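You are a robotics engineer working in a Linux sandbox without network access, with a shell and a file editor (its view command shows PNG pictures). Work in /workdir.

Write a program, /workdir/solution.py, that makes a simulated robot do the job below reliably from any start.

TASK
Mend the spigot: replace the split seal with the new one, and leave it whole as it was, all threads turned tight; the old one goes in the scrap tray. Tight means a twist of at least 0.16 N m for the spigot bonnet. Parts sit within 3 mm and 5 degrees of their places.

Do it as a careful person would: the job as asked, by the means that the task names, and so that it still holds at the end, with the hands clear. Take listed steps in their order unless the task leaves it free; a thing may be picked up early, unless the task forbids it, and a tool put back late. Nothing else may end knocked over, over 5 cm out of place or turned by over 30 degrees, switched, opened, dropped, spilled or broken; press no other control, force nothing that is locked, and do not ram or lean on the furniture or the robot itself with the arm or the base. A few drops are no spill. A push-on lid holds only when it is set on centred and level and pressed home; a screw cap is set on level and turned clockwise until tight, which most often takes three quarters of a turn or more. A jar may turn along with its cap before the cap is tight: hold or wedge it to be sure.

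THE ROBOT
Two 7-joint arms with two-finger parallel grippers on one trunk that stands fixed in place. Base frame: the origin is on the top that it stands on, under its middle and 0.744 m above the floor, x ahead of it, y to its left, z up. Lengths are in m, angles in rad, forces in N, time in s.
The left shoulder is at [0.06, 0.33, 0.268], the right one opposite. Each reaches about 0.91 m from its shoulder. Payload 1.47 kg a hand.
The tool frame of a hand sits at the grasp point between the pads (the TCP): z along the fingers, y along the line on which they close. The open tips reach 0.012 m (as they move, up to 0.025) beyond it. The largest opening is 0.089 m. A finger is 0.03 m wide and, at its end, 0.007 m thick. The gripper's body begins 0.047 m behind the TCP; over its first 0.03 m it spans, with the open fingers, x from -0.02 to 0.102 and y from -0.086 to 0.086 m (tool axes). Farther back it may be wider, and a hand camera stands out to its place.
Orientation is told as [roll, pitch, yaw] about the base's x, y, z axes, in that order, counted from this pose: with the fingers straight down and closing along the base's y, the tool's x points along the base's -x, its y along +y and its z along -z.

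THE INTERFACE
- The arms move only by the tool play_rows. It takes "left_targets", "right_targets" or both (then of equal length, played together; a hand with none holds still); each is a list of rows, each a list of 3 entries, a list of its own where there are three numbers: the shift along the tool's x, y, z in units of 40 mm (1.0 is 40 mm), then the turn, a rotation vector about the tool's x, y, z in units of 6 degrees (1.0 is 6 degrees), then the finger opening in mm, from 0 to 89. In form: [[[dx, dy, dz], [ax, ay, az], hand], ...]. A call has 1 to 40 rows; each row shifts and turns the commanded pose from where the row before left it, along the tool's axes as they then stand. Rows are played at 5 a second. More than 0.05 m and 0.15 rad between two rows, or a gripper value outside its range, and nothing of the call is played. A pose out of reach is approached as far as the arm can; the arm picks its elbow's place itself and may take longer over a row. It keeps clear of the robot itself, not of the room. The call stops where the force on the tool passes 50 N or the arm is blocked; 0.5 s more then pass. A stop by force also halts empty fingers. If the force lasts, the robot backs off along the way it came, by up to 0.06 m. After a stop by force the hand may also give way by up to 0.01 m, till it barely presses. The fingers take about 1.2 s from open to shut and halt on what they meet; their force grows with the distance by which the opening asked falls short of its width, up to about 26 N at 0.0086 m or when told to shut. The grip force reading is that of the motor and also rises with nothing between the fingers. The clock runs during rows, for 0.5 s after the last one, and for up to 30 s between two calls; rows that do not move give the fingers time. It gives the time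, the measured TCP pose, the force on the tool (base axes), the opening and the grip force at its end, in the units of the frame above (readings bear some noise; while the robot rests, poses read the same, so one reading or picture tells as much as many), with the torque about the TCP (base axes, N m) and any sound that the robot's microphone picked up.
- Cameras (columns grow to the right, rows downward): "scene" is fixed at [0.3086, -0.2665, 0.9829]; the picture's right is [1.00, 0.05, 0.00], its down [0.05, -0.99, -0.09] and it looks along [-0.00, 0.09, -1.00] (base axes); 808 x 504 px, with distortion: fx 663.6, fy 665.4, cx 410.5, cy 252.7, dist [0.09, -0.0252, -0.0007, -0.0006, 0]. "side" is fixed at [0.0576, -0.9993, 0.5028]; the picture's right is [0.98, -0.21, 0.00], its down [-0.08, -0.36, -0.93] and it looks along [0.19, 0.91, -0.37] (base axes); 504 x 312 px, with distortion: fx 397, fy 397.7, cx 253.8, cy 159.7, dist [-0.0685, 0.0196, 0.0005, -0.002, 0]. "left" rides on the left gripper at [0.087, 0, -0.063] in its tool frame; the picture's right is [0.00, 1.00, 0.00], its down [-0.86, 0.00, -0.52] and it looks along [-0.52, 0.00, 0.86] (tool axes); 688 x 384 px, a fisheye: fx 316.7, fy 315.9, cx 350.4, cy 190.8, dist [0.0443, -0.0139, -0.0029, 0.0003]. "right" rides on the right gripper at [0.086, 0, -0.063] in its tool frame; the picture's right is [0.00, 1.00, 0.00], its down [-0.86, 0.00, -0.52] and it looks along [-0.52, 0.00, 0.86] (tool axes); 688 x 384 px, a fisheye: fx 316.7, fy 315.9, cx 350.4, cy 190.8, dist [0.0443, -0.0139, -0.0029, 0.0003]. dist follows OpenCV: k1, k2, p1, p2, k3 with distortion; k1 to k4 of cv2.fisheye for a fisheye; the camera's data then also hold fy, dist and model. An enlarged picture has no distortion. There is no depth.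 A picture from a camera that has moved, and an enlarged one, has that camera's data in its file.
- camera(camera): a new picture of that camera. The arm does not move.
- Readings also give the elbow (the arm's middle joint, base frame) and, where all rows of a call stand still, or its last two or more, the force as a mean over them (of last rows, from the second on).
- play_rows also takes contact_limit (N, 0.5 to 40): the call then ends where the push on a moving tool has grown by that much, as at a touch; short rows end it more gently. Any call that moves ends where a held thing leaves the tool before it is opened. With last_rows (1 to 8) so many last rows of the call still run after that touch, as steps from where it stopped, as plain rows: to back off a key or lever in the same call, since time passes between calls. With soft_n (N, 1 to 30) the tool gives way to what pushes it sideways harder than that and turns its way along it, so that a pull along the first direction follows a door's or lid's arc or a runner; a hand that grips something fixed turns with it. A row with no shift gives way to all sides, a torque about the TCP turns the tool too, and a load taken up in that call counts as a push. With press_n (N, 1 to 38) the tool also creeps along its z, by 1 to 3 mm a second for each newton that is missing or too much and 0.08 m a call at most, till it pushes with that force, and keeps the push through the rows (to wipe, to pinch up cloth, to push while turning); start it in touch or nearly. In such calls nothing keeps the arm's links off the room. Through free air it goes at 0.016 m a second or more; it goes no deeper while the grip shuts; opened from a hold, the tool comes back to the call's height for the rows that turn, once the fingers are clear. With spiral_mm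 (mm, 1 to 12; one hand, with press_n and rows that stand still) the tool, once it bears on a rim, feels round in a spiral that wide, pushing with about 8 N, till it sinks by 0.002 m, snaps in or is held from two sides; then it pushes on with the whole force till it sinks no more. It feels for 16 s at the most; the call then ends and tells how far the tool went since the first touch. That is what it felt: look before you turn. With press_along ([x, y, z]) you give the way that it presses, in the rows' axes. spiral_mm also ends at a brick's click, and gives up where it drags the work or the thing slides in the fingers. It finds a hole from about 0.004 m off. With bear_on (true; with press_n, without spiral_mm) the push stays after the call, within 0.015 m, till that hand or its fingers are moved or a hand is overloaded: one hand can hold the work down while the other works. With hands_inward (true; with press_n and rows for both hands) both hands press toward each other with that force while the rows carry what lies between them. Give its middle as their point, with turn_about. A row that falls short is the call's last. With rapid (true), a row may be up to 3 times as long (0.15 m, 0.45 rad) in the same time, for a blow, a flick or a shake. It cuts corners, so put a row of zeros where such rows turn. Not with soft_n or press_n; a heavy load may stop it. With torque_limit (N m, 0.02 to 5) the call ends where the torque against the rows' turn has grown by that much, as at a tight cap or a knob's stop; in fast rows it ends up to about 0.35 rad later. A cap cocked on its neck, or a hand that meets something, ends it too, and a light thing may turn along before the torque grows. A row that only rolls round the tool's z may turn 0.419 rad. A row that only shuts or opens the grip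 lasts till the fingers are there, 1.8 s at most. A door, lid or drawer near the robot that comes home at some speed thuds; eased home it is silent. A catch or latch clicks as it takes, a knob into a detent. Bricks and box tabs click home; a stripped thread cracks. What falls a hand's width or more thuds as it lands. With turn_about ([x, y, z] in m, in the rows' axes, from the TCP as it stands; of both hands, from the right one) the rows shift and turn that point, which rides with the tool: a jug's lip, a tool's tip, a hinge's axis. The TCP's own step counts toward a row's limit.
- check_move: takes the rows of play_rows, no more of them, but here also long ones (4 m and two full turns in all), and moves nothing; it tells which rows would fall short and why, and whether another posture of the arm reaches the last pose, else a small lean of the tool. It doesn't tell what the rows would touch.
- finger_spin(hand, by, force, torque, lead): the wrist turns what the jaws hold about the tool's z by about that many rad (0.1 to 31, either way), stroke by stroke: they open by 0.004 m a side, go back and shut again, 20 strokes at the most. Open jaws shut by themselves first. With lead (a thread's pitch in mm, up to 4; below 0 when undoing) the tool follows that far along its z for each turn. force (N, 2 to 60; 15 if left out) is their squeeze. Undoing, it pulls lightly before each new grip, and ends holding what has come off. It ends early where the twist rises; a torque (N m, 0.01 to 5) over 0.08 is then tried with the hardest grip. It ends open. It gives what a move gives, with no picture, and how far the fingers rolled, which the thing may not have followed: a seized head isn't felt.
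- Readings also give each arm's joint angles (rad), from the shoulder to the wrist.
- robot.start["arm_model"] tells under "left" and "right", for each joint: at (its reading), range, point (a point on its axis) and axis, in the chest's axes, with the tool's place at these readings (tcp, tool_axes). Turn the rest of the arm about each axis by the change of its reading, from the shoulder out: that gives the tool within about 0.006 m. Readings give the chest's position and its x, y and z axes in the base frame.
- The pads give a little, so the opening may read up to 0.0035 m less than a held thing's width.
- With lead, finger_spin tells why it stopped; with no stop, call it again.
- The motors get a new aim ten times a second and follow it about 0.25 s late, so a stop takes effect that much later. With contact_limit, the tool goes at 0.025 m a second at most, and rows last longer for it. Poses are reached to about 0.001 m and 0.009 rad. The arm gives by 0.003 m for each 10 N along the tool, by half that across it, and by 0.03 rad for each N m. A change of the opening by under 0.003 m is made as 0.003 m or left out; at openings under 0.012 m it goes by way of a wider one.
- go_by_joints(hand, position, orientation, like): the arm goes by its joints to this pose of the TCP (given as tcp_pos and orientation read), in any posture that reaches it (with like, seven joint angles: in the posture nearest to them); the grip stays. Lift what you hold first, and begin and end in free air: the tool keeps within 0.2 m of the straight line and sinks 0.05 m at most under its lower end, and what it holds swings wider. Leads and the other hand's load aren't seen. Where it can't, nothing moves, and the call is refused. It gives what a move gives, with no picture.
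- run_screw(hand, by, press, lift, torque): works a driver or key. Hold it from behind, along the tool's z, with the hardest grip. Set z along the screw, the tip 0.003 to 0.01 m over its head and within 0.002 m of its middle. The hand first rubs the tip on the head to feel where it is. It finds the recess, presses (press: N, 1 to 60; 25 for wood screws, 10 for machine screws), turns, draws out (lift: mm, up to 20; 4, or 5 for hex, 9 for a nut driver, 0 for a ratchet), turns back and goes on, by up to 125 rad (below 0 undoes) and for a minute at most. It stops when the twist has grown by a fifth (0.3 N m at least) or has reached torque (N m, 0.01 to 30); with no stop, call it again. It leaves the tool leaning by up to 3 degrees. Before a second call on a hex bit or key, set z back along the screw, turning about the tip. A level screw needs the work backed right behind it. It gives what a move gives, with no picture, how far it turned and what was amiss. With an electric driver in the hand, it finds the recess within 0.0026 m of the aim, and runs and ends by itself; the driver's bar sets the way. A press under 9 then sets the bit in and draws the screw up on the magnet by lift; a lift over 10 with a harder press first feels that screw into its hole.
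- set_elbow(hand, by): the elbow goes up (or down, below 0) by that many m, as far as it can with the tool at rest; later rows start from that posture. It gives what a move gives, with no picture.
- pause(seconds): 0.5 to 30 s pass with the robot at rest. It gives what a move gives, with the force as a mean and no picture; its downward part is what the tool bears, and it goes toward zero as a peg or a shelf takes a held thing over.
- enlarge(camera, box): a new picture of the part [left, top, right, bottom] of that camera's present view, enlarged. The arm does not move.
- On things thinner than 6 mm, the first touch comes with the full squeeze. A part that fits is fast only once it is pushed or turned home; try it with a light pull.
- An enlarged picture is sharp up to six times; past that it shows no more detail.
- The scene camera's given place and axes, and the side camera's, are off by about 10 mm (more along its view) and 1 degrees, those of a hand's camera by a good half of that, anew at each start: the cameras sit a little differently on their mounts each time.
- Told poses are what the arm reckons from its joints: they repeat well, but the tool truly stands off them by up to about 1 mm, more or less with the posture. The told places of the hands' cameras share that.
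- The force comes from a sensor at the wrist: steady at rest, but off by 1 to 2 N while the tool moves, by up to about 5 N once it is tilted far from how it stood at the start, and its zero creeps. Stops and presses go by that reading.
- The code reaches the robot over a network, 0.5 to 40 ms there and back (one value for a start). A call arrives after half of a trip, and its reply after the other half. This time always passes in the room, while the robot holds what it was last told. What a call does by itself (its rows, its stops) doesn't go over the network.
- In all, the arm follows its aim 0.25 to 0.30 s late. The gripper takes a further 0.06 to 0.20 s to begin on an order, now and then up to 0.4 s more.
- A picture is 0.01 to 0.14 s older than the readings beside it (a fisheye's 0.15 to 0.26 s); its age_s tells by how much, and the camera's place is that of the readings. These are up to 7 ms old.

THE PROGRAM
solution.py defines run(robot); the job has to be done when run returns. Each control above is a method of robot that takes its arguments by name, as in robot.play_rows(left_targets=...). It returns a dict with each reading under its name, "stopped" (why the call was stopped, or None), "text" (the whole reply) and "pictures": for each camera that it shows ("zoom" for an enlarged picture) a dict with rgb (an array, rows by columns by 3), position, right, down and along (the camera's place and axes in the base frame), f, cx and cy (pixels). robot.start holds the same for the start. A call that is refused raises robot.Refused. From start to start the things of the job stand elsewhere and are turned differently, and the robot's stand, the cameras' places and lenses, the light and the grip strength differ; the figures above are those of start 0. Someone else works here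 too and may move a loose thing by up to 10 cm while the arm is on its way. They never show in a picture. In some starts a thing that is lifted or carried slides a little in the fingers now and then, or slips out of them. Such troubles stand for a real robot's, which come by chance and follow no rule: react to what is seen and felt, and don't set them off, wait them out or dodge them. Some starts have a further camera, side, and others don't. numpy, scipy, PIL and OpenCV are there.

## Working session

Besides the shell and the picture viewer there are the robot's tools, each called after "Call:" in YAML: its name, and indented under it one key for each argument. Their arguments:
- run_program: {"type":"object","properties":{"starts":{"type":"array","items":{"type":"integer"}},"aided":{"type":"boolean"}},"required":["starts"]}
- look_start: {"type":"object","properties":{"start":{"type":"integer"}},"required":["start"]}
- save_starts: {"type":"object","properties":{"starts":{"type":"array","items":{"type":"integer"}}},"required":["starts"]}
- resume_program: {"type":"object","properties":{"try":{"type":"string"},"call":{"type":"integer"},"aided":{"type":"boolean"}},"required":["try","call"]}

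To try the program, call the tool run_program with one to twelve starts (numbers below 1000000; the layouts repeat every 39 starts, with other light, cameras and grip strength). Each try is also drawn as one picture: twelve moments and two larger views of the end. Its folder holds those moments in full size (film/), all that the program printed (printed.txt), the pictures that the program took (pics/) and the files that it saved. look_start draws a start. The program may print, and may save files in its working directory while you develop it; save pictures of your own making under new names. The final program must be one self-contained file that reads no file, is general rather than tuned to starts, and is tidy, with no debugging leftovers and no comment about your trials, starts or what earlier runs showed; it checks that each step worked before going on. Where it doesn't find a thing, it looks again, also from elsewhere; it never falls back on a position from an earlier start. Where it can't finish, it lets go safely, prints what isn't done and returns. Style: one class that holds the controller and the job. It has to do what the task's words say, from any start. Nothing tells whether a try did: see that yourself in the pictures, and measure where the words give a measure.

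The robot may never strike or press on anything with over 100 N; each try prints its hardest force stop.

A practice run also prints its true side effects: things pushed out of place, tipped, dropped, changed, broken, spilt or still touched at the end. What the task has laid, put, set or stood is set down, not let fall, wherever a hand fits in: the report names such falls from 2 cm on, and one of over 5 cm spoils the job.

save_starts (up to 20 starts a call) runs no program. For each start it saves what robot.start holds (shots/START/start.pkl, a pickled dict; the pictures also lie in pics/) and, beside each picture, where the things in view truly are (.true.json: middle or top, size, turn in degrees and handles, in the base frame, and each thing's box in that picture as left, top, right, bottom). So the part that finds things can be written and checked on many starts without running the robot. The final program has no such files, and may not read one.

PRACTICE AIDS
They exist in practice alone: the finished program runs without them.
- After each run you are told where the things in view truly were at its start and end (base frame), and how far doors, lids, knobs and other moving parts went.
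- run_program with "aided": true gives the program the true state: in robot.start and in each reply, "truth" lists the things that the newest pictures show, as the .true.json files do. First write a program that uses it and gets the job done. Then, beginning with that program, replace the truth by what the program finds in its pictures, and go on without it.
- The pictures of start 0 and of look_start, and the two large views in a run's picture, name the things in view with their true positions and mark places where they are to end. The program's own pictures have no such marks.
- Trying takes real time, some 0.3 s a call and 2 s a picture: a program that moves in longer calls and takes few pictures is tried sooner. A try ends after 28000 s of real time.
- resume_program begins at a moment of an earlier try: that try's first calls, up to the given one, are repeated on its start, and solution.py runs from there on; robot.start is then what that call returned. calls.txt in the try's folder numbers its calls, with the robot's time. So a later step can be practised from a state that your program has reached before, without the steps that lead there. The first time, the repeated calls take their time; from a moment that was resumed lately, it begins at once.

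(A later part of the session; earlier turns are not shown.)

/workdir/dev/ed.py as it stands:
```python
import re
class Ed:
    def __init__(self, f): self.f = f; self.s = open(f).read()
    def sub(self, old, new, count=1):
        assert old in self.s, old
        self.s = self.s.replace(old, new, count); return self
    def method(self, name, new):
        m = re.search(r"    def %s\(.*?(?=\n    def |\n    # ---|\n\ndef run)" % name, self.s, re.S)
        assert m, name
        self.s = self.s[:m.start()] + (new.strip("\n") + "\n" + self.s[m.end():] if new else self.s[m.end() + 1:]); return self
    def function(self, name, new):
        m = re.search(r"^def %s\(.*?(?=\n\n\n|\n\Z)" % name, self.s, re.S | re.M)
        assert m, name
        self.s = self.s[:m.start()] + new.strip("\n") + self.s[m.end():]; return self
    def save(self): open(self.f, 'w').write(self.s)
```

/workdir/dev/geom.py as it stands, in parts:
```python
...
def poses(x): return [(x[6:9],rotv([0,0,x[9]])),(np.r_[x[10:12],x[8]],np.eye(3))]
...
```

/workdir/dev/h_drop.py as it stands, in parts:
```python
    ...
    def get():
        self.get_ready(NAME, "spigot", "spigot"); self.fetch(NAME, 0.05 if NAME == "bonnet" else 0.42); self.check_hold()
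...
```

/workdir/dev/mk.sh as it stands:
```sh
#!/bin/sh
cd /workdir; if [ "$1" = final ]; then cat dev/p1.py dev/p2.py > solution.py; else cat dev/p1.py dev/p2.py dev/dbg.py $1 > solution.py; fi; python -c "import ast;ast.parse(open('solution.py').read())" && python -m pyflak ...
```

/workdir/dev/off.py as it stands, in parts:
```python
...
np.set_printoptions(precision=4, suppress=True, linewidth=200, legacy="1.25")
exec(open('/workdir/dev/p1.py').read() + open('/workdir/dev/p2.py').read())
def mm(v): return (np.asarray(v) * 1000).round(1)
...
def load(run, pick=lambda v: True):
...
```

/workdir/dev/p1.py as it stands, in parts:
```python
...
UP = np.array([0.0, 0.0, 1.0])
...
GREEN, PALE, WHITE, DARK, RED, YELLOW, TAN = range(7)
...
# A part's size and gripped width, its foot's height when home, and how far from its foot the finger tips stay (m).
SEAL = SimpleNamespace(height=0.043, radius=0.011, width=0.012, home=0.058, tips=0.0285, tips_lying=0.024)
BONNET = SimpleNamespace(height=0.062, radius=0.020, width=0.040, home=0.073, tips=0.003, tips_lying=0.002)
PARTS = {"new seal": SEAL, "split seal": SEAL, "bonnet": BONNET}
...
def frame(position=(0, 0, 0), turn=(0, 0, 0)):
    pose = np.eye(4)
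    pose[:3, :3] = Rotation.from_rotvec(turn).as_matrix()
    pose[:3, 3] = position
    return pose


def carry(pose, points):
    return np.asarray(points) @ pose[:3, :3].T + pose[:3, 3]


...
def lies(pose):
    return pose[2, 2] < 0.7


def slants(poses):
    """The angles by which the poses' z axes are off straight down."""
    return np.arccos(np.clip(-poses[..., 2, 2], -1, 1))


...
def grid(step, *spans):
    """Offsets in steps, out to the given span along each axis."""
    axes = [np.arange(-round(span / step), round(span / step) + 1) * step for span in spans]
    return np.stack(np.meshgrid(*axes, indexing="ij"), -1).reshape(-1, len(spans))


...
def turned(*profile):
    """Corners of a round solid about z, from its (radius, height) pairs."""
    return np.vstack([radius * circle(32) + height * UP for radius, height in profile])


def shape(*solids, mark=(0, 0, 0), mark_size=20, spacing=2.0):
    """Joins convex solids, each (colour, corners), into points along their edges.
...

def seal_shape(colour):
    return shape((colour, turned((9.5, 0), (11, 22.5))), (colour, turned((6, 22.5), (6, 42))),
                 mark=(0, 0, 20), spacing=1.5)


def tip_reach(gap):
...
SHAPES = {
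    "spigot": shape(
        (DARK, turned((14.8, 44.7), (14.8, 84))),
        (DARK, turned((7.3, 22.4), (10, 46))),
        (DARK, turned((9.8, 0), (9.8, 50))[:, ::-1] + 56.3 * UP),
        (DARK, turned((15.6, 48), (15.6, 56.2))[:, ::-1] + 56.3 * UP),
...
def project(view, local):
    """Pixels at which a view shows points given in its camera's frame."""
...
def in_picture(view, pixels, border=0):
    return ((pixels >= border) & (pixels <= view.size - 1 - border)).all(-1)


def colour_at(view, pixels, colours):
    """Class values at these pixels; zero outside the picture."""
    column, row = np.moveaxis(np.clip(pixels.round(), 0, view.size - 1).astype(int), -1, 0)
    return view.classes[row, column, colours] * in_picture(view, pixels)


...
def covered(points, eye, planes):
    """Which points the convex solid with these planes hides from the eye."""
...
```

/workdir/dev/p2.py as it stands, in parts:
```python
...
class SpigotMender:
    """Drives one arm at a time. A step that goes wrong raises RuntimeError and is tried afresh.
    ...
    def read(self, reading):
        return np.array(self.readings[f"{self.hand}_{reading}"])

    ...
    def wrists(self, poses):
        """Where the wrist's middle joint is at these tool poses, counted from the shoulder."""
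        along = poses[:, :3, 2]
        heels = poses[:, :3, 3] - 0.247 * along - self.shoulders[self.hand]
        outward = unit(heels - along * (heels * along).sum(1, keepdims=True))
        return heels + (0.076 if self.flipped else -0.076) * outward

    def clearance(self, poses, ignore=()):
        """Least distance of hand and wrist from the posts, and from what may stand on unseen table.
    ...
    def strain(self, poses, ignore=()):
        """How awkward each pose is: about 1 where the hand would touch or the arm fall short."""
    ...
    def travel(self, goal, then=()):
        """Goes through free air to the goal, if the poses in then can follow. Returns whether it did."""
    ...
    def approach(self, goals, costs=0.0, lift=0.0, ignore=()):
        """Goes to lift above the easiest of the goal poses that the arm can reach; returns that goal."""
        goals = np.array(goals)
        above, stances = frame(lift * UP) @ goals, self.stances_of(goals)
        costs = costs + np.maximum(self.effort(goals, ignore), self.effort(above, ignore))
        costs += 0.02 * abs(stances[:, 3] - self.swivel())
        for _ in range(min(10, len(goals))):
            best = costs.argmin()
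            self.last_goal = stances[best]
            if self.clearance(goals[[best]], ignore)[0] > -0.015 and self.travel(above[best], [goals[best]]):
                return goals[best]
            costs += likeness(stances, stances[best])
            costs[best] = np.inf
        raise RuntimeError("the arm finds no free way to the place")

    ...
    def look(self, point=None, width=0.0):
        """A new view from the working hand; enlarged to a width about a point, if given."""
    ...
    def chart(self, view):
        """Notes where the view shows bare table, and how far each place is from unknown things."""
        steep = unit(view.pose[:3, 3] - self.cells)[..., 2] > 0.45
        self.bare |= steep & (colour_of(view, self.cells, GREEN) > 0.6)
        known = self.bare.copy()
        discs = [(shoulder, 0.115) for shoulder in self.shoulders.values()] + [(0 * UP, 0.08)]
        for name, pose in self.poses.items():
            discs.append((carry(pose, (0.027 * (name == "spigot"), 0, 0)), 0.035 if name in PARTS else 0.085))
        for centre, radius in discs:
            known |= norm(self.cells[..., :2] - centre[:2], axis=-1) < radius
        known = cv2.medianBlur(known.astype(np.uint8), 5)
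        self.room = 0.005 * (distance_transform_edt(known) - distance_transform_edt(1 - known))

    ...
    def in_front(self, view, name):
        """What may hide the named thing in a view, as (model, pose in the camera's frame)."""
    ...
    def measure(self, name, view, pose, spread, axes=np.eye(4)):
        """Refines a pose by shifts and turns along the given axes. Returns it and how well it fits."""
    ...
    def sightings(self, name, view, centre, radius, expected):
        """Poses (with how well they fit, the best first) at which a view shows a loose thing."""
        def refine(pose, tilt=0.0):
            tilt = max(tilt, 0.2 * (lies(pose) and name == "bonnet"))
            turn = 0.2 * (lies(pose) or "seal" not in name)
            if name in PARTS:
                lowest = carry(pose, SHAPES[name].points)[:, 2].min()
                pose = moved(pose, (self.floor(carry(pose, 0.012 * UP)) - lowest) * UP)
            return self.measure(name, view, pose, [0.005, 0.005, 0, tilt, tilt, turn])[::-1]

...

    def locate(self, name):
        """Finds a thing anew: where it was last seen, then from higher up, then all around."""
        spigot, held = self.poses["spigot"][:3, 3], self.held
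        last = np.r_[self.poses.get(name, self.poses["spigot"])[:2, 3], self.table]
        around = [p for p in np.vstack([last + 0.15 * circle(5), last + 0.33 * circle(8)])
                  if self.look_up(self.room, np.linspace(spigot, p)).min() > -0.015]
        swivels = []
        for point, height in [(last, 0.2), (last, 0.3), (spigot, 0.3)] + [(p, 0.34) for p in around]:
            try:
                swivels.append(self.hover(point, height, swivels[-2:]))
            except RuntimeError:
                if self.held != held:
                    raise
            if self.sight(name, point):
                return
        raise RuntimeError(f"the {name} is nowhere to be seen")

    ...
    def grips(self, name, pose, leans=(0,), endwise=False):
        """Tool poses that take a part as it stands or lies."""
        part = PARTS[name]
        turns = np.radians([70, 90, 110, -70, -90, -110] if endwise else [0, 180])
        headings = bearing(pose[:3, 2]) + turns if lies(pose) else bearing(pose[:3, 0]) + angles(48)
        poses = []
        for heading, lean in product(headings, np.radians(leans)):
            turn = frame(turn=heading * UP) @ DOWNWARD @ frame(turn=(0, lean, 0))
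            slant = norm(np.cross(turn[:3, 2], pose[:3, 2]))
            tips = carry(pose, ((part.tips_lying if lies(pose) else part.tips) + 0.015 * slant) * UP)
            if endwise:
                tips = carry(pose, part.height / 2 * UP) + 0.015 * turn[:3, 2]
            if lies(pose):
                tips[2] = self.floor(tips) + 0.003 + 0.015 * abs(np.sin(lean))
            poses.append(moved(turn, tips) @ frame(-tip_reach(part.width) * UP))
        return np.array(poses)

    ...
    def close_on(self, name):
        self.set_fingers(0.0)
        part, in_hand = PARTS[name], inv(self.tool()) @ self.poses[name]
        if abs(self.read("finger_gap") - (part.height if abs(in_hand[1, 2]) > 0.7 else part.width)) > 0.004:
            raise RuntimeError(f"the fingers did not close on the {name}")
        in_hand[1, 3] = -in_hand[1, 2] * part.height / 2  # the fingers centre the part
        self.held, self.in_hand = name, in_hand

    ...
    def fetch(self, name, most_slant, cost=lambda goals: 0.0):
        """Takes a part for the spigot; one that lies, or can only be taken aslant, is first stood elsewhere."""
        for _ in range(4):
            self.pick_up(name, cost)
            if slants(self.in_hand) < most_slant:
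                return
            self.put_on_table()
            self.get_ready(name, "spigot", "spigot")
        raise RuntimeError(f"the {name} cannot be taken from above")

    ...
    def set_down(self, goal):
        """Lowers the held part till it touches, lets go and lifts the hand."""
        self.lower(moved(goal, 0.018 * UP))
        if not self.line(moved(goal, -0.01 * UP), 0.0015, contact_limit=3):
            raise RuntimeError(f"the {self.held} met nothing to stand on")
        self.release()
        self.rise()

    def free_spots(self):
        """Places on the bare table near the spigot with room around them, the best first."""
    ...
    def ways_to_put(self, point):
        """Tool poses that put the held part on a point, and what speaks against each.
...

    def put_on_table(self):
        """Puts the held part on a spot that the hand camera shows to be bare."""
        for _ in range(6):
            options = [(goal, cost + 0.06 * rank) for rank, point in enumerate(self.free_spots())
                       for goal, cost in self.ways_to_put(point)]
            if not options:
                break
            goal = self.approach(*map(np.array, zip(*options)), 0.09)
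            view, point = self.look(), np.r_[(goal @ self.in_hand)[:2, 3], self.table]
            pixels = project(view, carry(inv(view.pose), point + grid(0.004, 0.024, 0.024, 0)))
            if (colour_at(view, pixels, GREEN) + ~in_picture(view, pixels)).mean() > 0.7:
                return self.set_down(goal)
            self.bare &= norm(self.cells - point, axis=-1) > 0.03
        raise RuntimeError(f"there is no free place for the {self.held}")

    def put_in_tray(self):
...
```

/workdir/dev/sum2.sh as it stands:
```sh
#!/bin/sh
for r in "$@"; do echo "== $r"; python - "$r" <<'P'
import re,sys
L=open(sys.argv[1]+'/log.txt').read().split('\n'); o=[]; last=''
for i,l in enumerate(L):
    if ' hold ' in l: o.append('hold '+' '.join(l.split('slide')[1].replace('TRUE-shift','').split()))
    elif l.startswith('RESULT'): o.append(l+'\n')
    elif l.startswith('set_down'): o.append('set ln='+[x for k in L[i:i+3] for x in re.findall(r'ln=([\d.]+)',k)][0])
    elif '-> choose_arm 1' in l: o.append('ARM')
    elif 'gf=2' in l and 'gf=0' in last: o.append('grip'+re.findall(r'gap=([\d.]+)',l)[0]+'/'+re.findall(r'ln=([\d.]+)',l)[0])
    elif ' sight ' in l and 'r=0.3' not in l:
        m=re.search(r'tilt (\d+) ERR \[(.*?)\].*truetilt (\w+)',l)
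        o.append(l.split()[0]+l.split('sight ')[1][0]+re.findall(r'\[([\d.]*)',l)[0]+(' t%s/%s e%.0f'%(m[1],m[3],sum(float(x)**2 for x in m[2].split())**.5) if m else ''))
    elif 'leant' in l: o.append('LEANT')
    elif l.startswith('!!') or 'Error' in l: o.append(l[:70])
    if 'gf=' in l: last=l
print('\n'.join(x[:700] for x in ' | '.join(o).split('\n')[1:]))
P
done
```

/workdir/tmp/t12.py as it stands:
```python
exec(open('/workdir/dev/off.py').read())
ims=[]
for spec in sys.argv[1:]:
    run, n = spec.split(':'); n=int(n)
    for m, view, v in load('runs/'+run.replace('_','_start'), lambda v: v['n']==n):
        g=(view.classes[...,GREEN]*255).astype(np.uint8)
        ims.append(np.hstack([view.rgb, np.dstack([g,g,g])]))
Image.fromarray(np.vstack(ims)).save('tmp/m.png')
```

View /workdir/tmp/m.png

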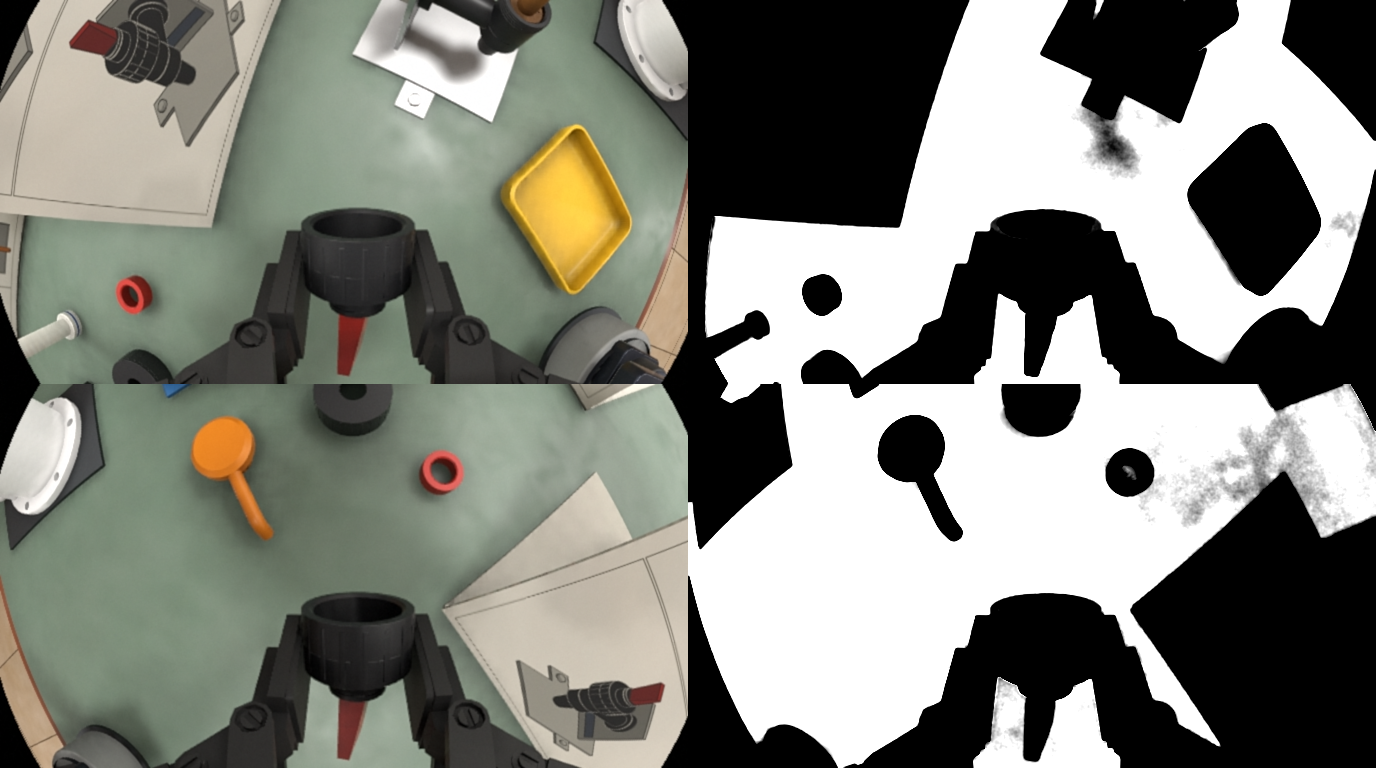

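```bash
cd /workdir && dev/sum2.sh runs/034_start4 runs/034_start36 | cut -c1-1000; grep -n "no free way" -B14 runs/034_start36/log.txt | sed -n 1,45p | cut -c1-250
```

```text
== runs/034_start4
 | #51n0.74 t87/86 e1 | #55n0.78 t87/86 e2 | grip20.4/0.34 | !! pick_up the fingers did not close on the new seal | #64n0.7 t87/86 e1 | #68n0.62 t87/86 e1 | grip20.0/0.35 | !! pick_up the fingers did not close on the new seal | #77n0.67 t87/86 e1 | #81n0.01 t0/86 e84 | !! pick_up the new seal is no longer where it was | #87n0.72 t87/86 e1 | #90n0.69 t87/86 e1 | grip11.6/0.35 | set ln=0.35 | #106n0.7 t86/86 e1 | #110n0.74 t86/86 e1 | grip11.2/0.70 | set ln=0.68 | #126n0.88 t0/0 e0 | #130n0.94 t0/0 e1 | grip11.6/0.01 | hold 0.0 [-0.2 -0.1 0.4] tilt 1 | RESULT 1 True 90
 | #144n0.66 t87/101 e1 | #148n0.62 t87/101 e1 | grip20.4/0.18 | !! pick_up the fingers did not close on the new seal | #157n0.63 t87/102 e1 | #161n0.65 t87/102 e3 | grip20.4/0.00 | !! pick_up the fingers did not close on the new seal | #170n0.63 t87/101 e1 | #174n0.6 t87/101 e1 | grip20.0/0.35 | !! pick_up the fingers did not close on the new seal | #183n0.63 t87/101 e1 | #187n0.56 t87/101 e2 | !! pick_up the new seal is no longer where it was | RESULT 2 False 49

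== runs/034_start36
 | #51n0.6 t87/86 e2 | !! pick_up the arm finds no free way to the place | #57n0.71 t87/86 e1 | !! pick_up the arm finds no free way to the place | #63n0.7 t87/86 e1 | !! pick_up the arm finds no free way to the place | #69n0.7 t87/86 e1 | !! pick_up the arm finds no free way to the place | RESULT 1 False 26

38-RESULT 0 True 13
39-   #44 t=49.2 n=7  xy=[ 164.8 -318.7] h=82.2 sw=1.38 ln=0.51 F=[-0.2, 0.2, -0.1] Tz=0.03 gap=11.5 gf=28.0 
40-   #45 t=50.8 n=3  xy=[ 164.8 -318.7] h=82.1 sw=1.38 ln=0.50 F=[-0.2, 0.1, 0.1] Tz=0.03 gap=28.5 gf=0.1 
41-DROP [ 153.9 -337.1   -3.6]
42-   #47 t=53.1 n=9  xy=[ 164.5 -320. ] h=175.6 sw=1.38 ln=0.51 F=[-0.3, 0.5, 0.2] Tz=0.04 gap=28.5 gf=0.0 
43-locate new seal
44-   #49 t=54.8 n=5  xy=[ 188.3 -294.8] h=197.4 sw=1.35 ln=0.16 F=[-0.2, 0.2, 0.1] Tz=0.01 gap=28.5 gf=0.1 
45-   #50 sight new seal r=0.3 [0.93, 0.93, 0.92, 0.32] [ 182.3 -337.6    6. ] tilt 87 ERR [ 0.6  1.6 -0.7] yaw 87 truetilt 86 1.1s
46-   #51 sight new seal r=0.04 [0.6, 0.58, 0.58, 0.28] [ 182.2 -337.8    6. ] tilt 87 ERR [ 0.4  1.4 -0.7] yaw 87 truetilt 86 0.4s
47-choose_arm new seal spigot spigot
48-   -> choose_arm 0.0
49-pick_up new seal
50-   #52 t=57.6 n=3  xy=[ 188.3 -294.8] h=197.3 sw=1.35 ln=0.16 F=[-0.2, -0.1, 0.1] Tz=0.01 gap=32.5 gf=0.1 
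51-   #53 t=59.2 n=3  xy=[ 188.3 -294.8] h=197.3 sw=1.35 ln=0.16 F=[-0.3, 0.0, 0.1] Tz=0.01 gap=63.2 gf=0.1 
52:!! pick_up the arm finds no free way to the place
53-locate new seal
54-   #55 t=60.5 n=3  xy=[ 205.9 -314. ] h=197.0 sw=1.36 ln=0.16 F=[-0.1, 0.1, 0.0] Tz=0.0 gap=63.2 gf=0.0 
55-   #56 sight new seal r=0.3 [0.89] [ 182.1 -338.     6. ] tilt 87 ERR [ 0.4  1.2 -0.7] yaw 87 truetilt 86 0.0s
56-   #57 sight new seal r=0.04 [0.71, 0.71, 0.71, 0.4] [ 181.7 -338.4    6. ] tilt 87 ERR [-0.1  0.8 -0.7] yaw 87 truetilt 86 0.4s
57-choose_arm new seal spigot spigot
58-   -> choose_arm 0.0
59-pick_up new seal
60-   #58 t=62.8 n=3  xy=[ 205.8 -313.9] h=196.8 sw=1.36 ln=0.16 F=[-0.2, 0.3, 0.1] Tz=0.01 gap=32.5 gf=0.1 
61-   #59 t=64.4 n=3  xy=[ 205.8 -313.9] h=196.8 sw=1.36 ln=0.16 F=[-0.3, 0.1, 0.2] Tz=0.0 gap=63.2 gf=0.0 
62:!! pick_up the arm finds no free way to the place
63-locate new seal
64-   #61 t=65.6 n=3  xy=[ 205.5 -314.4] h=196.9 sw=1.35 ln=0.17 F=[-0.1, 0.1, 0.1] Tz=0.01 gap=63.2 gf=0.1 
65-   #62 sight new seal r=0.3 [0.93] [ 182.6 -337.6    6. ] tilt 87 ERR [ 0.9  1.6 -0.7] yaw 87 truetilt 86 0.0s
66-   #63 sight new seal r=0.04 [0.7, 0.7, 0.7, 0.32] [ 182.3 -337.9    6. ] tilt 87 ERR [ 0.5  1.2 -0.7] yaw 87 truetilt 86 0.5s
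67-choose_arm new seal spigot spigot
68-   -> choose_arm 0.0
69-pick_up new seal
70-   #64 t=68.1 n=3  xy=[ 205.6 -314.4] h=196.8 sw=1.35 ln=0.17 F=[-0.3, 0.1, 0.1] Tz=0.01 gap=32.5 gf=0.1 
71-   #65 t=69.9 n=3  xy=[ 205.6 -314.4] h=196.8 sw=1.35 ln=0.17 F=[-0.3, 0.5, 0.1] Tz=0.02 gap=63.2 gf=0.2 
72:!! pick_up the arm finds no free way to the place
73-locate new seal
74-   #67 t=71.1 n=3  xy=[ 206.1 -313.7] h=196.8 sw=1.36 ln=0.17 F=[-0.2, 0.3, 0.2] Tz=0.01 gap=63.2 gf=0.2 
75-   #68 sight new seal r=0.3 [0.91] [ 182.5 -337.5    6. ] tilt 87 ERR [ 0.8  1.6 -0.7] yaw 87 truetilt 86 0.0s
76-   #69 sight new seal r=0.04 [0.7, 0.7, 0.7, 0.43] [ 182.3 -338.     6. ] tilt 87 ERR [ 0.5  1.2 -0.7] yaw 87 truetilt 86 0.5s
77-choose_arm new seal spigot spigot
78-   -> choose_arm 0.0
79-pick_up new seal
80-   #70 t=73.6 n=3  xy=[ 206.  -313.7] h=196.8 sw=1.36 ln=0.17 F=[-0.2, 0.3, 0.2] Tz=0.02 gap=32.5 gf=0.0 
81-   #71 t=75.3 n=3  xy=[ 206.  -313.7] h=196.8 sw=1.36 ln=0.17 F=[-0.4, 0.3, 0.3] Tz=0.01 gap=63.2 gf=0.1 
82:!! pick_up the arm finds no free way to the place
```

```bash
cd /workdir && W=370 python tmp/t5.py 034_4:55:n 034_4:68:n 034_4:110:n 034_4:148:n 034_36:51:n 034_36:57:n 034_4:130:n 034_4:187:n && cp tmp/m.png tmp/m1.png && python tmp/t12.py 034_36:56
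```

```text
034_4:55:n [(0.78, array([ 302.5, -343.1,   10.2]))] ([0.324, -0.351, 0.011], 86)
034_4:68:n [(0.62, array([ 303.7, -343.7,   10.2]))] ([0.323, -0.351, 0.011], 86)
034_4:110:n [(0.74, array([294.1, -89.7,  10.2]))] ([0.312, -0.078, 0.011], 86)
034_4:148:n [(0.62, array([ 297.8, -287.3,   10.2]))] ([0.309, -0.307, 0.011], 101)
034_36:51:n [(0.6, array([ 182.2, -337.8,    6. ]))] ([0.187, -0.36, 0.008], 86)
034_36:57:n [(0.71, array([ 181.7, -338.4,    6. ]))] ([0.187, -0.36, 0.008], 86)
034_4:130:n [(0.94, array([295.6, -90.1,   0.6]))] ([0.295, -0.09, 0.022], 0)
034_4:187:n [(0.56, array([ 297.9, -286.7,   10.2]))] ([0.309, -0.307, 0.011], 101)
```

View /workdir/tmp/m1.png

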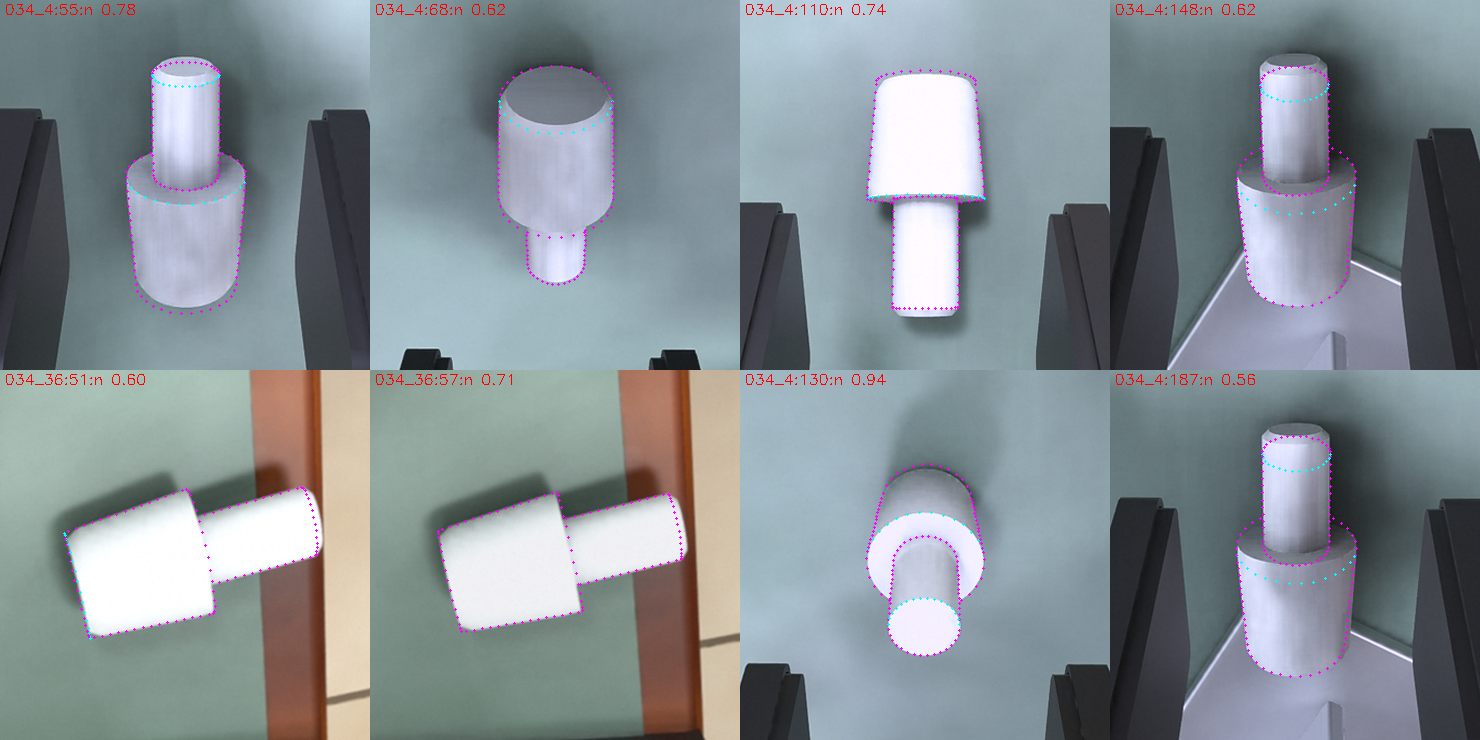

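View /workdir/tmp/m.png

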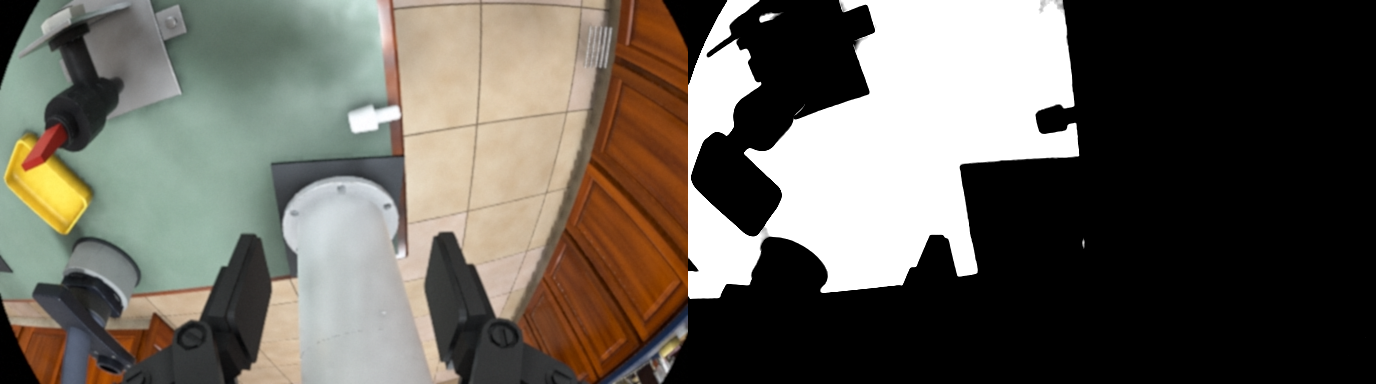

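```bash
cd /workdir && cat > tmp/t13.py <<'E'
exec(open('/workdir/dev/off.py').read())
for run in sys.argv[1:]:
    d = pickle.load(open(run + '/dbg.pkl', 'rb')); v=d['views'][-1]
    m = SpigotMender.__new__(SpigotMender)
    m.poses=dict(d['poses']); m.held=None; m.table=v['table']; m.shoulders=d['shoulders']; m.room=d['room']; m.bare=d['bare']; m.shunned=[]
    m.cells=(d['origin']+[0.6,0.6,0]+grid(0.005,.6,.6,0)).reshape(241,241,3); m.readings={}
    name='new seal'; pose=m.poses[name]; print(run, v['hand'], mm(pose[:3,3]), pose[:3,2])
    for m.hand,m.flipped in product(('left','right'),(False,True)):
        for endwise in (False,True):
            m.opening=0.063 if endwise else 0.032
            g=m.grips(name,pose,range(-60,61,10),endwise)
            for label,room in (('chart',d['room']),('free',d['room']*0+1)):
                m.room=room
                e=np.maximum(m.strain(g,[name]),m.strain(frame(0.04*UP)@g,[name])); i=e.argmin()
                print(m.hand,m.flipped,endwise,label,'strain',e[i].round(2),'clear',mm(m.clearance(g[[i]],[name])),'maxclear',mm(m.clearance(g,[name]).max()),'slant',slants(g[i]).round(2),'stretch',norm(m.wrists(g[[i]])).round(3))
E
python tmp/t13.py runs/034_start36 runs/029_start36; grep -n "new seal" runs/029_start36/log.txt | grep sight | tail -3 | cut -c1-200
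```

```text
runs/034_start36 left [ 182.3 -338.     6. ] [ 0.2431 -0.9681  0.0608]
left False False chart strain 3.1 clear [-19.] maxclear -12.8 slant 0.35 stretch 0.554
left False False free strain 1.89 clear [-9.4] maxclear 34.1 slant 0.17 stretch 0.596
left False True chart strain 2.88 clear [-17.4] maxclear -17.4 slant 0.52 stretch 0.585
left False True free strain 0.13 clear [15.9] maxclear 36.5 slant 1.05 stretch 0.581
left True False chart strain 5.99 clear [-34.3] maxclear -12.8 slant 1.05 stretch 0.518
left True False free strain 5.99 clear [-34.3] maxclear 34.1 slant 1.05 stretch 0.518
left True True chart strain 69.86 clear [-18.2] maxclear -17.4 slant 0.87 stretch 0.727
left True True free strain 67.06 clear [15.2] maxclear 36.8 slant 0.87 stretch 0.727
right False False chart strain 6.78 clear [-34.3] maxclear -34.0 slant 1.05 stretch 0.166
right False False free strain 0.0 clear [34.1] maxclear 34.1 slant 0.7 stretch 0.212
right False True chart strain 2.92 clear [-17.7] maxclear -17.4 slant 0.7 stretch 0.211
right False True free strain 0.0 clear [27.6] maxclear 31.5 slant 0.52 stretch 0.193
right True False chart strain 2.28 clear [-12.8] maxclear -12.8 slant 0.17 stretch 0.196
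right True False free strain 0.0 clear [27.5] maxclear 34.1 slant 0.52 stretch 0.314
right True True chart strain 2.88 clear [-17.4] maxclear -17.4 slant 0.52 stretch 0.311
right True True free strain 0.0 clear [25.1] maxclear 36.8 slant 0.87 stretch 0.394
runs/029_start36 left [ 157.5 -328.9    6. ] [-0.4779 -0.8759  0.0657]
left False False chart strain 3.29 clear [-20.3] maxclear -20.3 slant 1.05 stretch 0.477
left False False free strain 3.29 clear [-20.3] maxclear -20.3 slant 1.05 stretch 0.477
left False True chart strain 1.6 clear [-5.] maxclear -0.2 slant 0.17 stretch 0.621
left False True free strain 1.6 clear [-5.] maxclear 1.4 slant 0.17 stretch 0.621
left True False chart strain 14.54 clear [-20.3] maxclear -20.3 slant 1.05 stretch 0.592
left True False free strain 14.54 clear [-20.3] maxclear -20.3 slant 1.05 stretch 0.592
left True True chart strain 27.75 clear [-85.3] maxclear -3.8 slant 1.05 stretch 0.586
left True True free strain 27.75 clear [-85.3] maxclear 1.4 slant 1.05 stretch 0.586
right False False chart strain 3.29 clear [-20.3] maxclear -20.3 slant 1.05 stretch 0.23
right False False free strain 3.29 clear [-20.3] maxclear -20.3 slant 1.05 stretch 0.23
right False True chart strain 2.71 clear [-16.2] maxclear -5.7 slant 0.7 stretch 0.196
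right False True free strain 0.99 clear [0.1] maxclear 1.4 slant 0.7 stretch 0.196
right True False chart strain 3.66 clear [-22.8] maxclear -22.8 slant 0.87 stretch 0.32
right True False free strain 3.66 clear [-22.8] maxclear -22.8 slant 0.87 stretch 0.32
right True True chart strain 6.38 clear [-9.8] maxclear -0.2 slant 0.17 stretch 0.208
right True True free strain 0.89 clear [1.4] maxclear 1.4 slant 1.05 stretch 0.396
167:   #140 sight new seal r=0.04 [0.72, 0.71, 0.71, 0.7] [ 157.1 -329.1    6. ] tilt 86 ERR [ 0.9  1.  -0.5] yaw -91 truetilt 86 0.7s
176:   #143 sight new seal r=0.3 [0.85] [ 157.3 -328.2    6. ] tilt 86 ERR [ 1.2  1.8 -0.5] yaw -90 truetilt 86 0.0s
177:   #144 sight new seal r=0.04 [0.77, 0.76, 0.75, 0.75] [ 157.5 -328.9    6. ] tilt 86 ERR [ 1.2  1.3 -0.5] yaw -91 truetilt 86 0.7s
```

```bash
cd /workdir && cat > tmp/t14.py <<'E'
import pickle,sys,numpy as np,cv2
from PIL import Image
ims=[]
for run in sys.argv[1:]:
    d=pickle.load(open(run+'/dbg.pkl','rb')); b=d['bare']
    off=(b.sum(0)<12)[None]|(b.sum(1)<12)[:,None]
    im=np.zeros((*b.shape,3),np.uint8); im[d['room']>0]=(90,90,90); im[off]=(0,0,200); im[b]=(0,200,0)
    im=im[::-1,::-1].copy(); cv2.putText(im,run[5:],(2,12),0,.4,(255,255,255)); ims.append(np.pad(im,((2,2),(2,2),(0,0)),constant_values=255))
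Image.fromarray(np.vstack([np.hstack(ims[i:i+6]) for i in range(0,len(ims)-5,6)])).save('tmp/m.png')
E
python tmp/t14.py runs/034_* runs/02[6-9]_*
```

```text
(no output)
```

View /workdir/tmp/m.png

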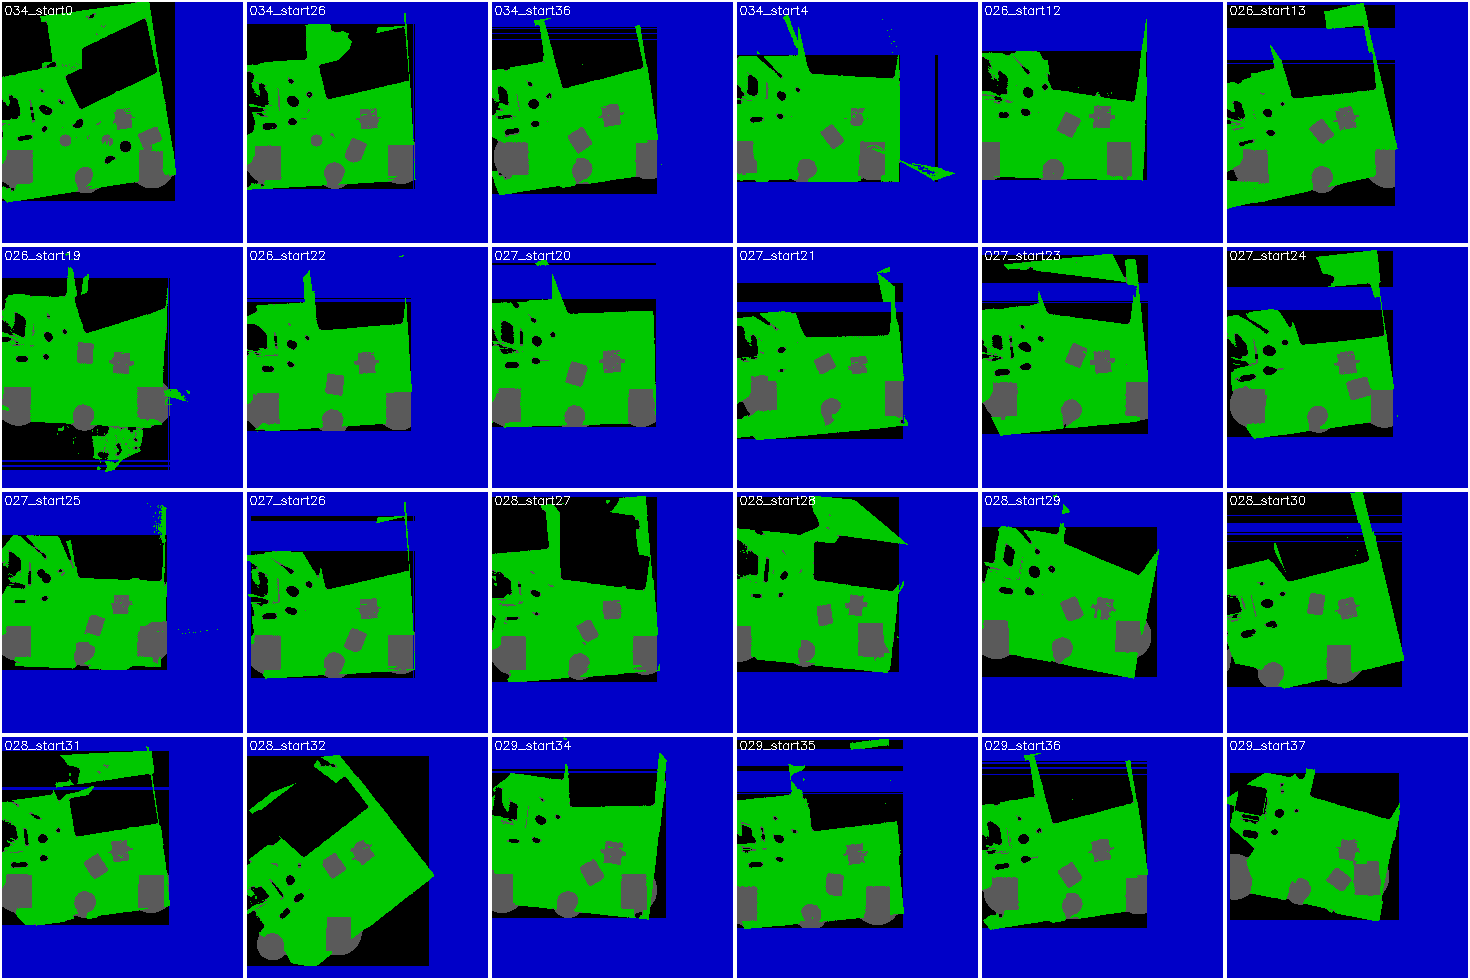

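```bash
cd /workdir && cat > tmp/t15.py <<'E'
exec(open('/workdir/dev/off.py').read())
cases=[]
for run in ['runs/034_start4','runs/034_start36','runs/029_start36','runs/027_start20','runs/026_start19','runs/028_start31','runs/028_start27','runs/027_start23']:
    for m,view,v in load(run, lambda v: any('seal' in a[0] and a[2]<0.1 for a in v.get('asks',[]))):
        name,centre,radius,exp=v['asks'][0]; t=v['truth'].get(name)
        if not t: continue
        f=m.sightings(name,view,centre,radius,exp)
        if norm(carry(f[0][1],0.0215*UP)-t['centre'])<0.005 and t['tilt']<95: cases.append((m,view,name,f[0][1]))
print(len(cases), sum(lies(c[3]) for c in cases))
def score(p):
    r0,h0,r1,r2,h2,r3,h3,r4,h4=p
    for n,c in (('new seal',WHITE),('split seal',TAN)):
        SHAPES[n]=shape((c,turned((r0,0),(r1,h0),(r2,h2))),(c,turned((r3,h2),(r3,h3),(r4,h4))),mark=(0,0,20),spacing=1.5)
    out=np.array([(m.measure(n,view,pose,[.005,.005,0,0,0,.2*lies(pose)])[1],lies(pose),n=='new seal') for m,view,n,pose in cases])
    return [out[(out[:,1]==a)&(out[:,2]==b),0].mean().round(3) for a,b in ((0,1),(1,1),(1,0))], out[:,0].min().round(2)
print('old',score([9.5,0,9.5,11,22.5,6,42,6,42]))
p=np.array([8.6,1.2,9.6,11,22.5,6,42,5,43.]); best=score(p); print(best)
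for it in range(2):
    for i in range(9):
        for d in (-.4,.4):
            q=p.copy(); q[i]+=d; s=score(q)
            if sum(s[0])>sum(best[0])+0.003: p,best=q,s; print(p,best,flush=True); break
E
timeout 560 python tmp/t15.py
```

```text
45 18
old ([0.835, 0.697, nan], 0.59)
([0.857, 0.812, nan], 0.59)/workdir/tmp/t15.py:15: RuntimeWarning: Mean of empty slice.
  return [out[(out[:,1]==a)&(out[:,2]==b),0].mean().round(3) for a,b in ((0,1),(1,1),(1,0))], out[:,0].min().round(2)
numpy/_core/_methods.py:144: RuntimeWarning: invalid value encountered in scalar divide
  ret = ret.dtype.type(ret / rcount)
```

```bash
cd /workdir && sed -i 's/((0,1),(1,1),(1,0))/((0,1),(1,1))/' tmp/t15.py && timeout 560 python tmp/t15.py 2>&1 | tail -12
```

```text
45 18
old ([0.835, 0.697], 0.59)
([0.857, 0.812], 0.59)
[ 8.2  1.2  9.6 11.  22.5  6.  42.   5.  43. ] ([0.857, 0.834], 0.59)
[ 8.2  1.6  9.6 11.  22.5  6.  42.   5.  43. ] ([0.87, 0.855], 0.66)
[ 8.2  1.6  9.6 11.  22.1  6.  42.   5.  43. ] ([0.867, 0.972], 0.66)
```

```bash
cd /workdir && cat > tmp/e.py <<'E'
import sys; sys.path.insert(0,'dev')
from ed import Ed
Ed('dev/p1.py').function('seal_shape','''
def seal_shape(colour):
    return shape((colour, turned((8.2, 0), (9.6, 1.6), (11, 22))), (colour, turned((6, 22), (6, 42), (5, 43))),
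                 mark=(0, 0, 20), spacing=1.5)
''').sub('tips_lying=0.024','tips_lying=0.025').save()
e=Ed('dev/p2.py')
e.sub('''            tilt = max(tilt, 0.2 * (lies(pose) and name == "bonnet"))
''','''            tilt = max(tilt, 0.2 * lies(pose))
''')
e.sub('''            discs.append((carry(pose, (0.027 * (name == "spigot"), 0, 0)), 0.035 if name in PARTS else 0.085))
''','''            discs.append((carry(pose, (0.027 * (name == "spigot"), 0, 0.025)), 0.035 if name in PARTS else 0.085))
''')
e.sub('''            if self.clearance(goals[[best]], ignore)[0] > -0.015 and self.travel(above[best], [goals[best]]):
''','''            leeway = 0.015 + 0.002 * len(self.shunned)  # so near to things, the hand feels its way
            if self.clearance(goals[[best]], ignore)[0] > -leeway and self.travel(above[best], [goals[best]]):
''')
e.method('put_on_table','''
    def put_on_table(self):
        """Puts the held part on a spot that the hand camera shows to be bare."""
        for _ in range(6):
            options = [(goal, cost + 0.06 * rank) for rank, point in enumerate(self.free_spots())
                       for goal, cost in self.ways_to_put(point)]
            if not options:
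                break
            goal = self.approach(*map(np.array, zip(*options)), 0.09)
            point = np.r_[carry(goal @ self.in_hand, 0.02 * UP)[:2], self.table]
            if self.shows_bare(point):
                return self.set_down(goal)
            self.bare &= norm(self.cells - point, axis=-1) > 0.03
        raise RuntimeError(f"there is no free place for the {self.held}")
''')
e.sub('''    def locate(self, name):
''','''    def shows_bare(self, point):
        """Whether the hand camera shows bare table around a point, as far as the hand and its load let it."""
        view = self.look()
        points = carry(inv(view.pose), point + grid(0.004, 0.028, 0.028, 0))
        unseen = ~in_picture(view, project(view, points))
        for model, pose in self.in_front(view, "tray"):
            for planes in model.planes:
                unseen |= covered(carry(inv(pose), points), inv(pose)[:3, 3], planes - [0, 0, 0, 0.002])
        return np.maximum(colour_at(view, project(view, points), GREEN), unseen).mean() > 0.8

    def locate(self, name):
''')
e.save()
E
python tmp/e.py; cat > tmp/t16.py <<'E'
exec(open('/workdir/dev/off.py').read())
for run in sys.argv[1:]:
    o=[]
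    for m,view,v in load(run, lambda v: any('seal' in a[0] for a in v.get('asks',[]))):
        name,centre,radius,exp=v['asks'][0]; t=v['truth'].get(name)
        if 'seal' not in name: continue
        f=m.sightings(name,view,centre,radius,exp if radius<.1 else [])
        good=[a for a,p in f if t and norm(carry(p,0.0215*UP)-t['centre'])<0.005 and abs(np.degrees(np.arccos(p[2,2]))-t['tilt'])<25]
        bad=[a for a,p in f if not(t and norm(carry(p,0.0215*UP)-t['centre'])<0.005 and abs(np.degrees(np.arccos(p[2,2]))-t['tilt'])<25)]
        o.append(f"{v['n']}{name[0]}{'z' if radius<.1 else 'w'}{t['tilt'] if t else '-'}:{max(good,default=0):.2f}/{max(bad,default=0):.2f}")
    print(run,' '.join(o),flush=True)
E
nproc; for r in runs/034_start4 runs/029_start36 runs/027_start20 runs/026_start19 runs/028_start31 runs/028_start32 runs/027_start23 runs/028_start29; do echo $r; done | OMP_NUM_THREADS=1 timeout 570 xargs -P4 -n1 python tmp/t16.py 2>&1 | grep -v Warn
```

```text
2
runs/027_start20 22nw0:0.81/0.40 23nz0:0.87/0.00 119nw0:0.85/0.39 120nz0:0.85/0.00 124nz0:0.93/0.00
runs/028_start31 24nw0:0.81/0.40 25nz0:0.92/0.00 117nw0:0.69/0.55 118nz0:0.91/0.00 122nz0:0.91/0.00 132nw0:0.87/0.28 133nz0:0.89/0.00 137nz0:0.87/0.00
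runs/026_start19 24nw0:0.64/0.49 25nz0:0.75/0.31 114nw0:0.71/0.58 115nz0:0.00/0.53 116nz0:0.89/0.00 120nz0:0.66/0.38
runs/027_start23 24nw0:0.88/0.34 25nz0:0.82/0.00 116nw0:0.90/0.45 117nz0:0.91/0.00 121nz0:0.93/0.00
runs/028_start29 24nw0:0.81/0.32 25nz0:0.94/0.00 140nw0:0.86/0.32 141nz0:0.90/0.00 145nz0:0.98/0.00
runs/028_start32 24nw0:0.84/0.21 25nz0:0.90/0.00 114sw86:0.78/0.49 115sz86:0.79/0.73 119sz86:1.00/0.00 143nw0:0.74/0.51 144nz0:0.79/0.28 148nz0:0.87/0.00
runs/029_start36 24nw0:0.85/0.31 25nz0:0.82/0.00 117nw0:0.82/0.21 118nz0:0.87/0.00 122nz40:0.00/0.59 127nw86:0.82/0.46 128nz86:1.00/0.00 131nw86:0.87/0.27 132nz86:1.00/0.00 135nw86:0.87/0.40 136nz86:1.00/0.00 139nw86:0.83/0.37 140nz86:1.00/0.00 143nw86:0.84/0.37 144nz86:1.00/0.00
runs/034_start4 24nw0:0.78/0.69 25nz0:0.88/0.00 32nw0:0.76/0.61 33nz0:0.80/0.00 37nz0:0.92/0.00 50nw86:0.86/0.54 51nz86:0.98/0.00 55nz86:0.98/0.00 63nw86:0.89/0.40 64nz86:0.93/0.00 68nz86:0.88/0.00 76nw86:0.75/0.61 77nz86:0.96/0.00 81nz86:0.00/0.01 86nw86:0.87/0.41 87nz86:0.92/0.00 90nz86:0.99/0.00 105nw86:0.82/0.60 106nz86:0.96/0.00 110nz86:0.88/0.00 125nw0:0.77/0.48 126nz0:0.94/0.00 130nz0:0.93/0.00 143nw101:0.92/0.42 144nz101:0.95/0.39 148nz101:0.95/0.40 156nw102:0.97/0.52 157nz102:0.96/0.39 161nz102:0.76/0.41 169nw101:0.95/0.49 170nz101:0.97/0.39 174nz101:0.91/0.34 182nw101:0.94/0.52 183nz101:0.94/0.39 187nz101:0.95/0.28
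```

```bash
cd /workdir && cat > tmp/e.py <<'E'
import sys; sys.path.insert(0,'dev')
from ed import Ed
Ed('dev/p1.py').sub(', tips_lying=0.025','').sub(', tips_lying=0.002','').save()
e=Ed('dev/p2.py')
e.sub('(part.tips_lying if lies(pose) else part.tips)','(0.003 if lies(pose) else part.tips)')
e.sub('''"""Tool poses that take a part as it stands or lies."""''','''"""Tool poses that take a part as it stands, or as it lies: then by its thick end or by both ends."""''')
e.sub('''        if abs(self.read("finger_gap") - (part.height if abs(in_hand[1, 2]) > 0.7 else part.width)) > 0.004:
''','''        across = 2 * part.radius if lies(self.poses[name]) else part.width
        if abs(self.read("finger_gap") - (part.height if abs(in_hand[1, 2]) > 0.7 else across)) > 0.004:
''')
e.save()
E
python tmp/e.py; dev/mk.sh dev/h_drop.py
```

```text
1534 solution.py
```

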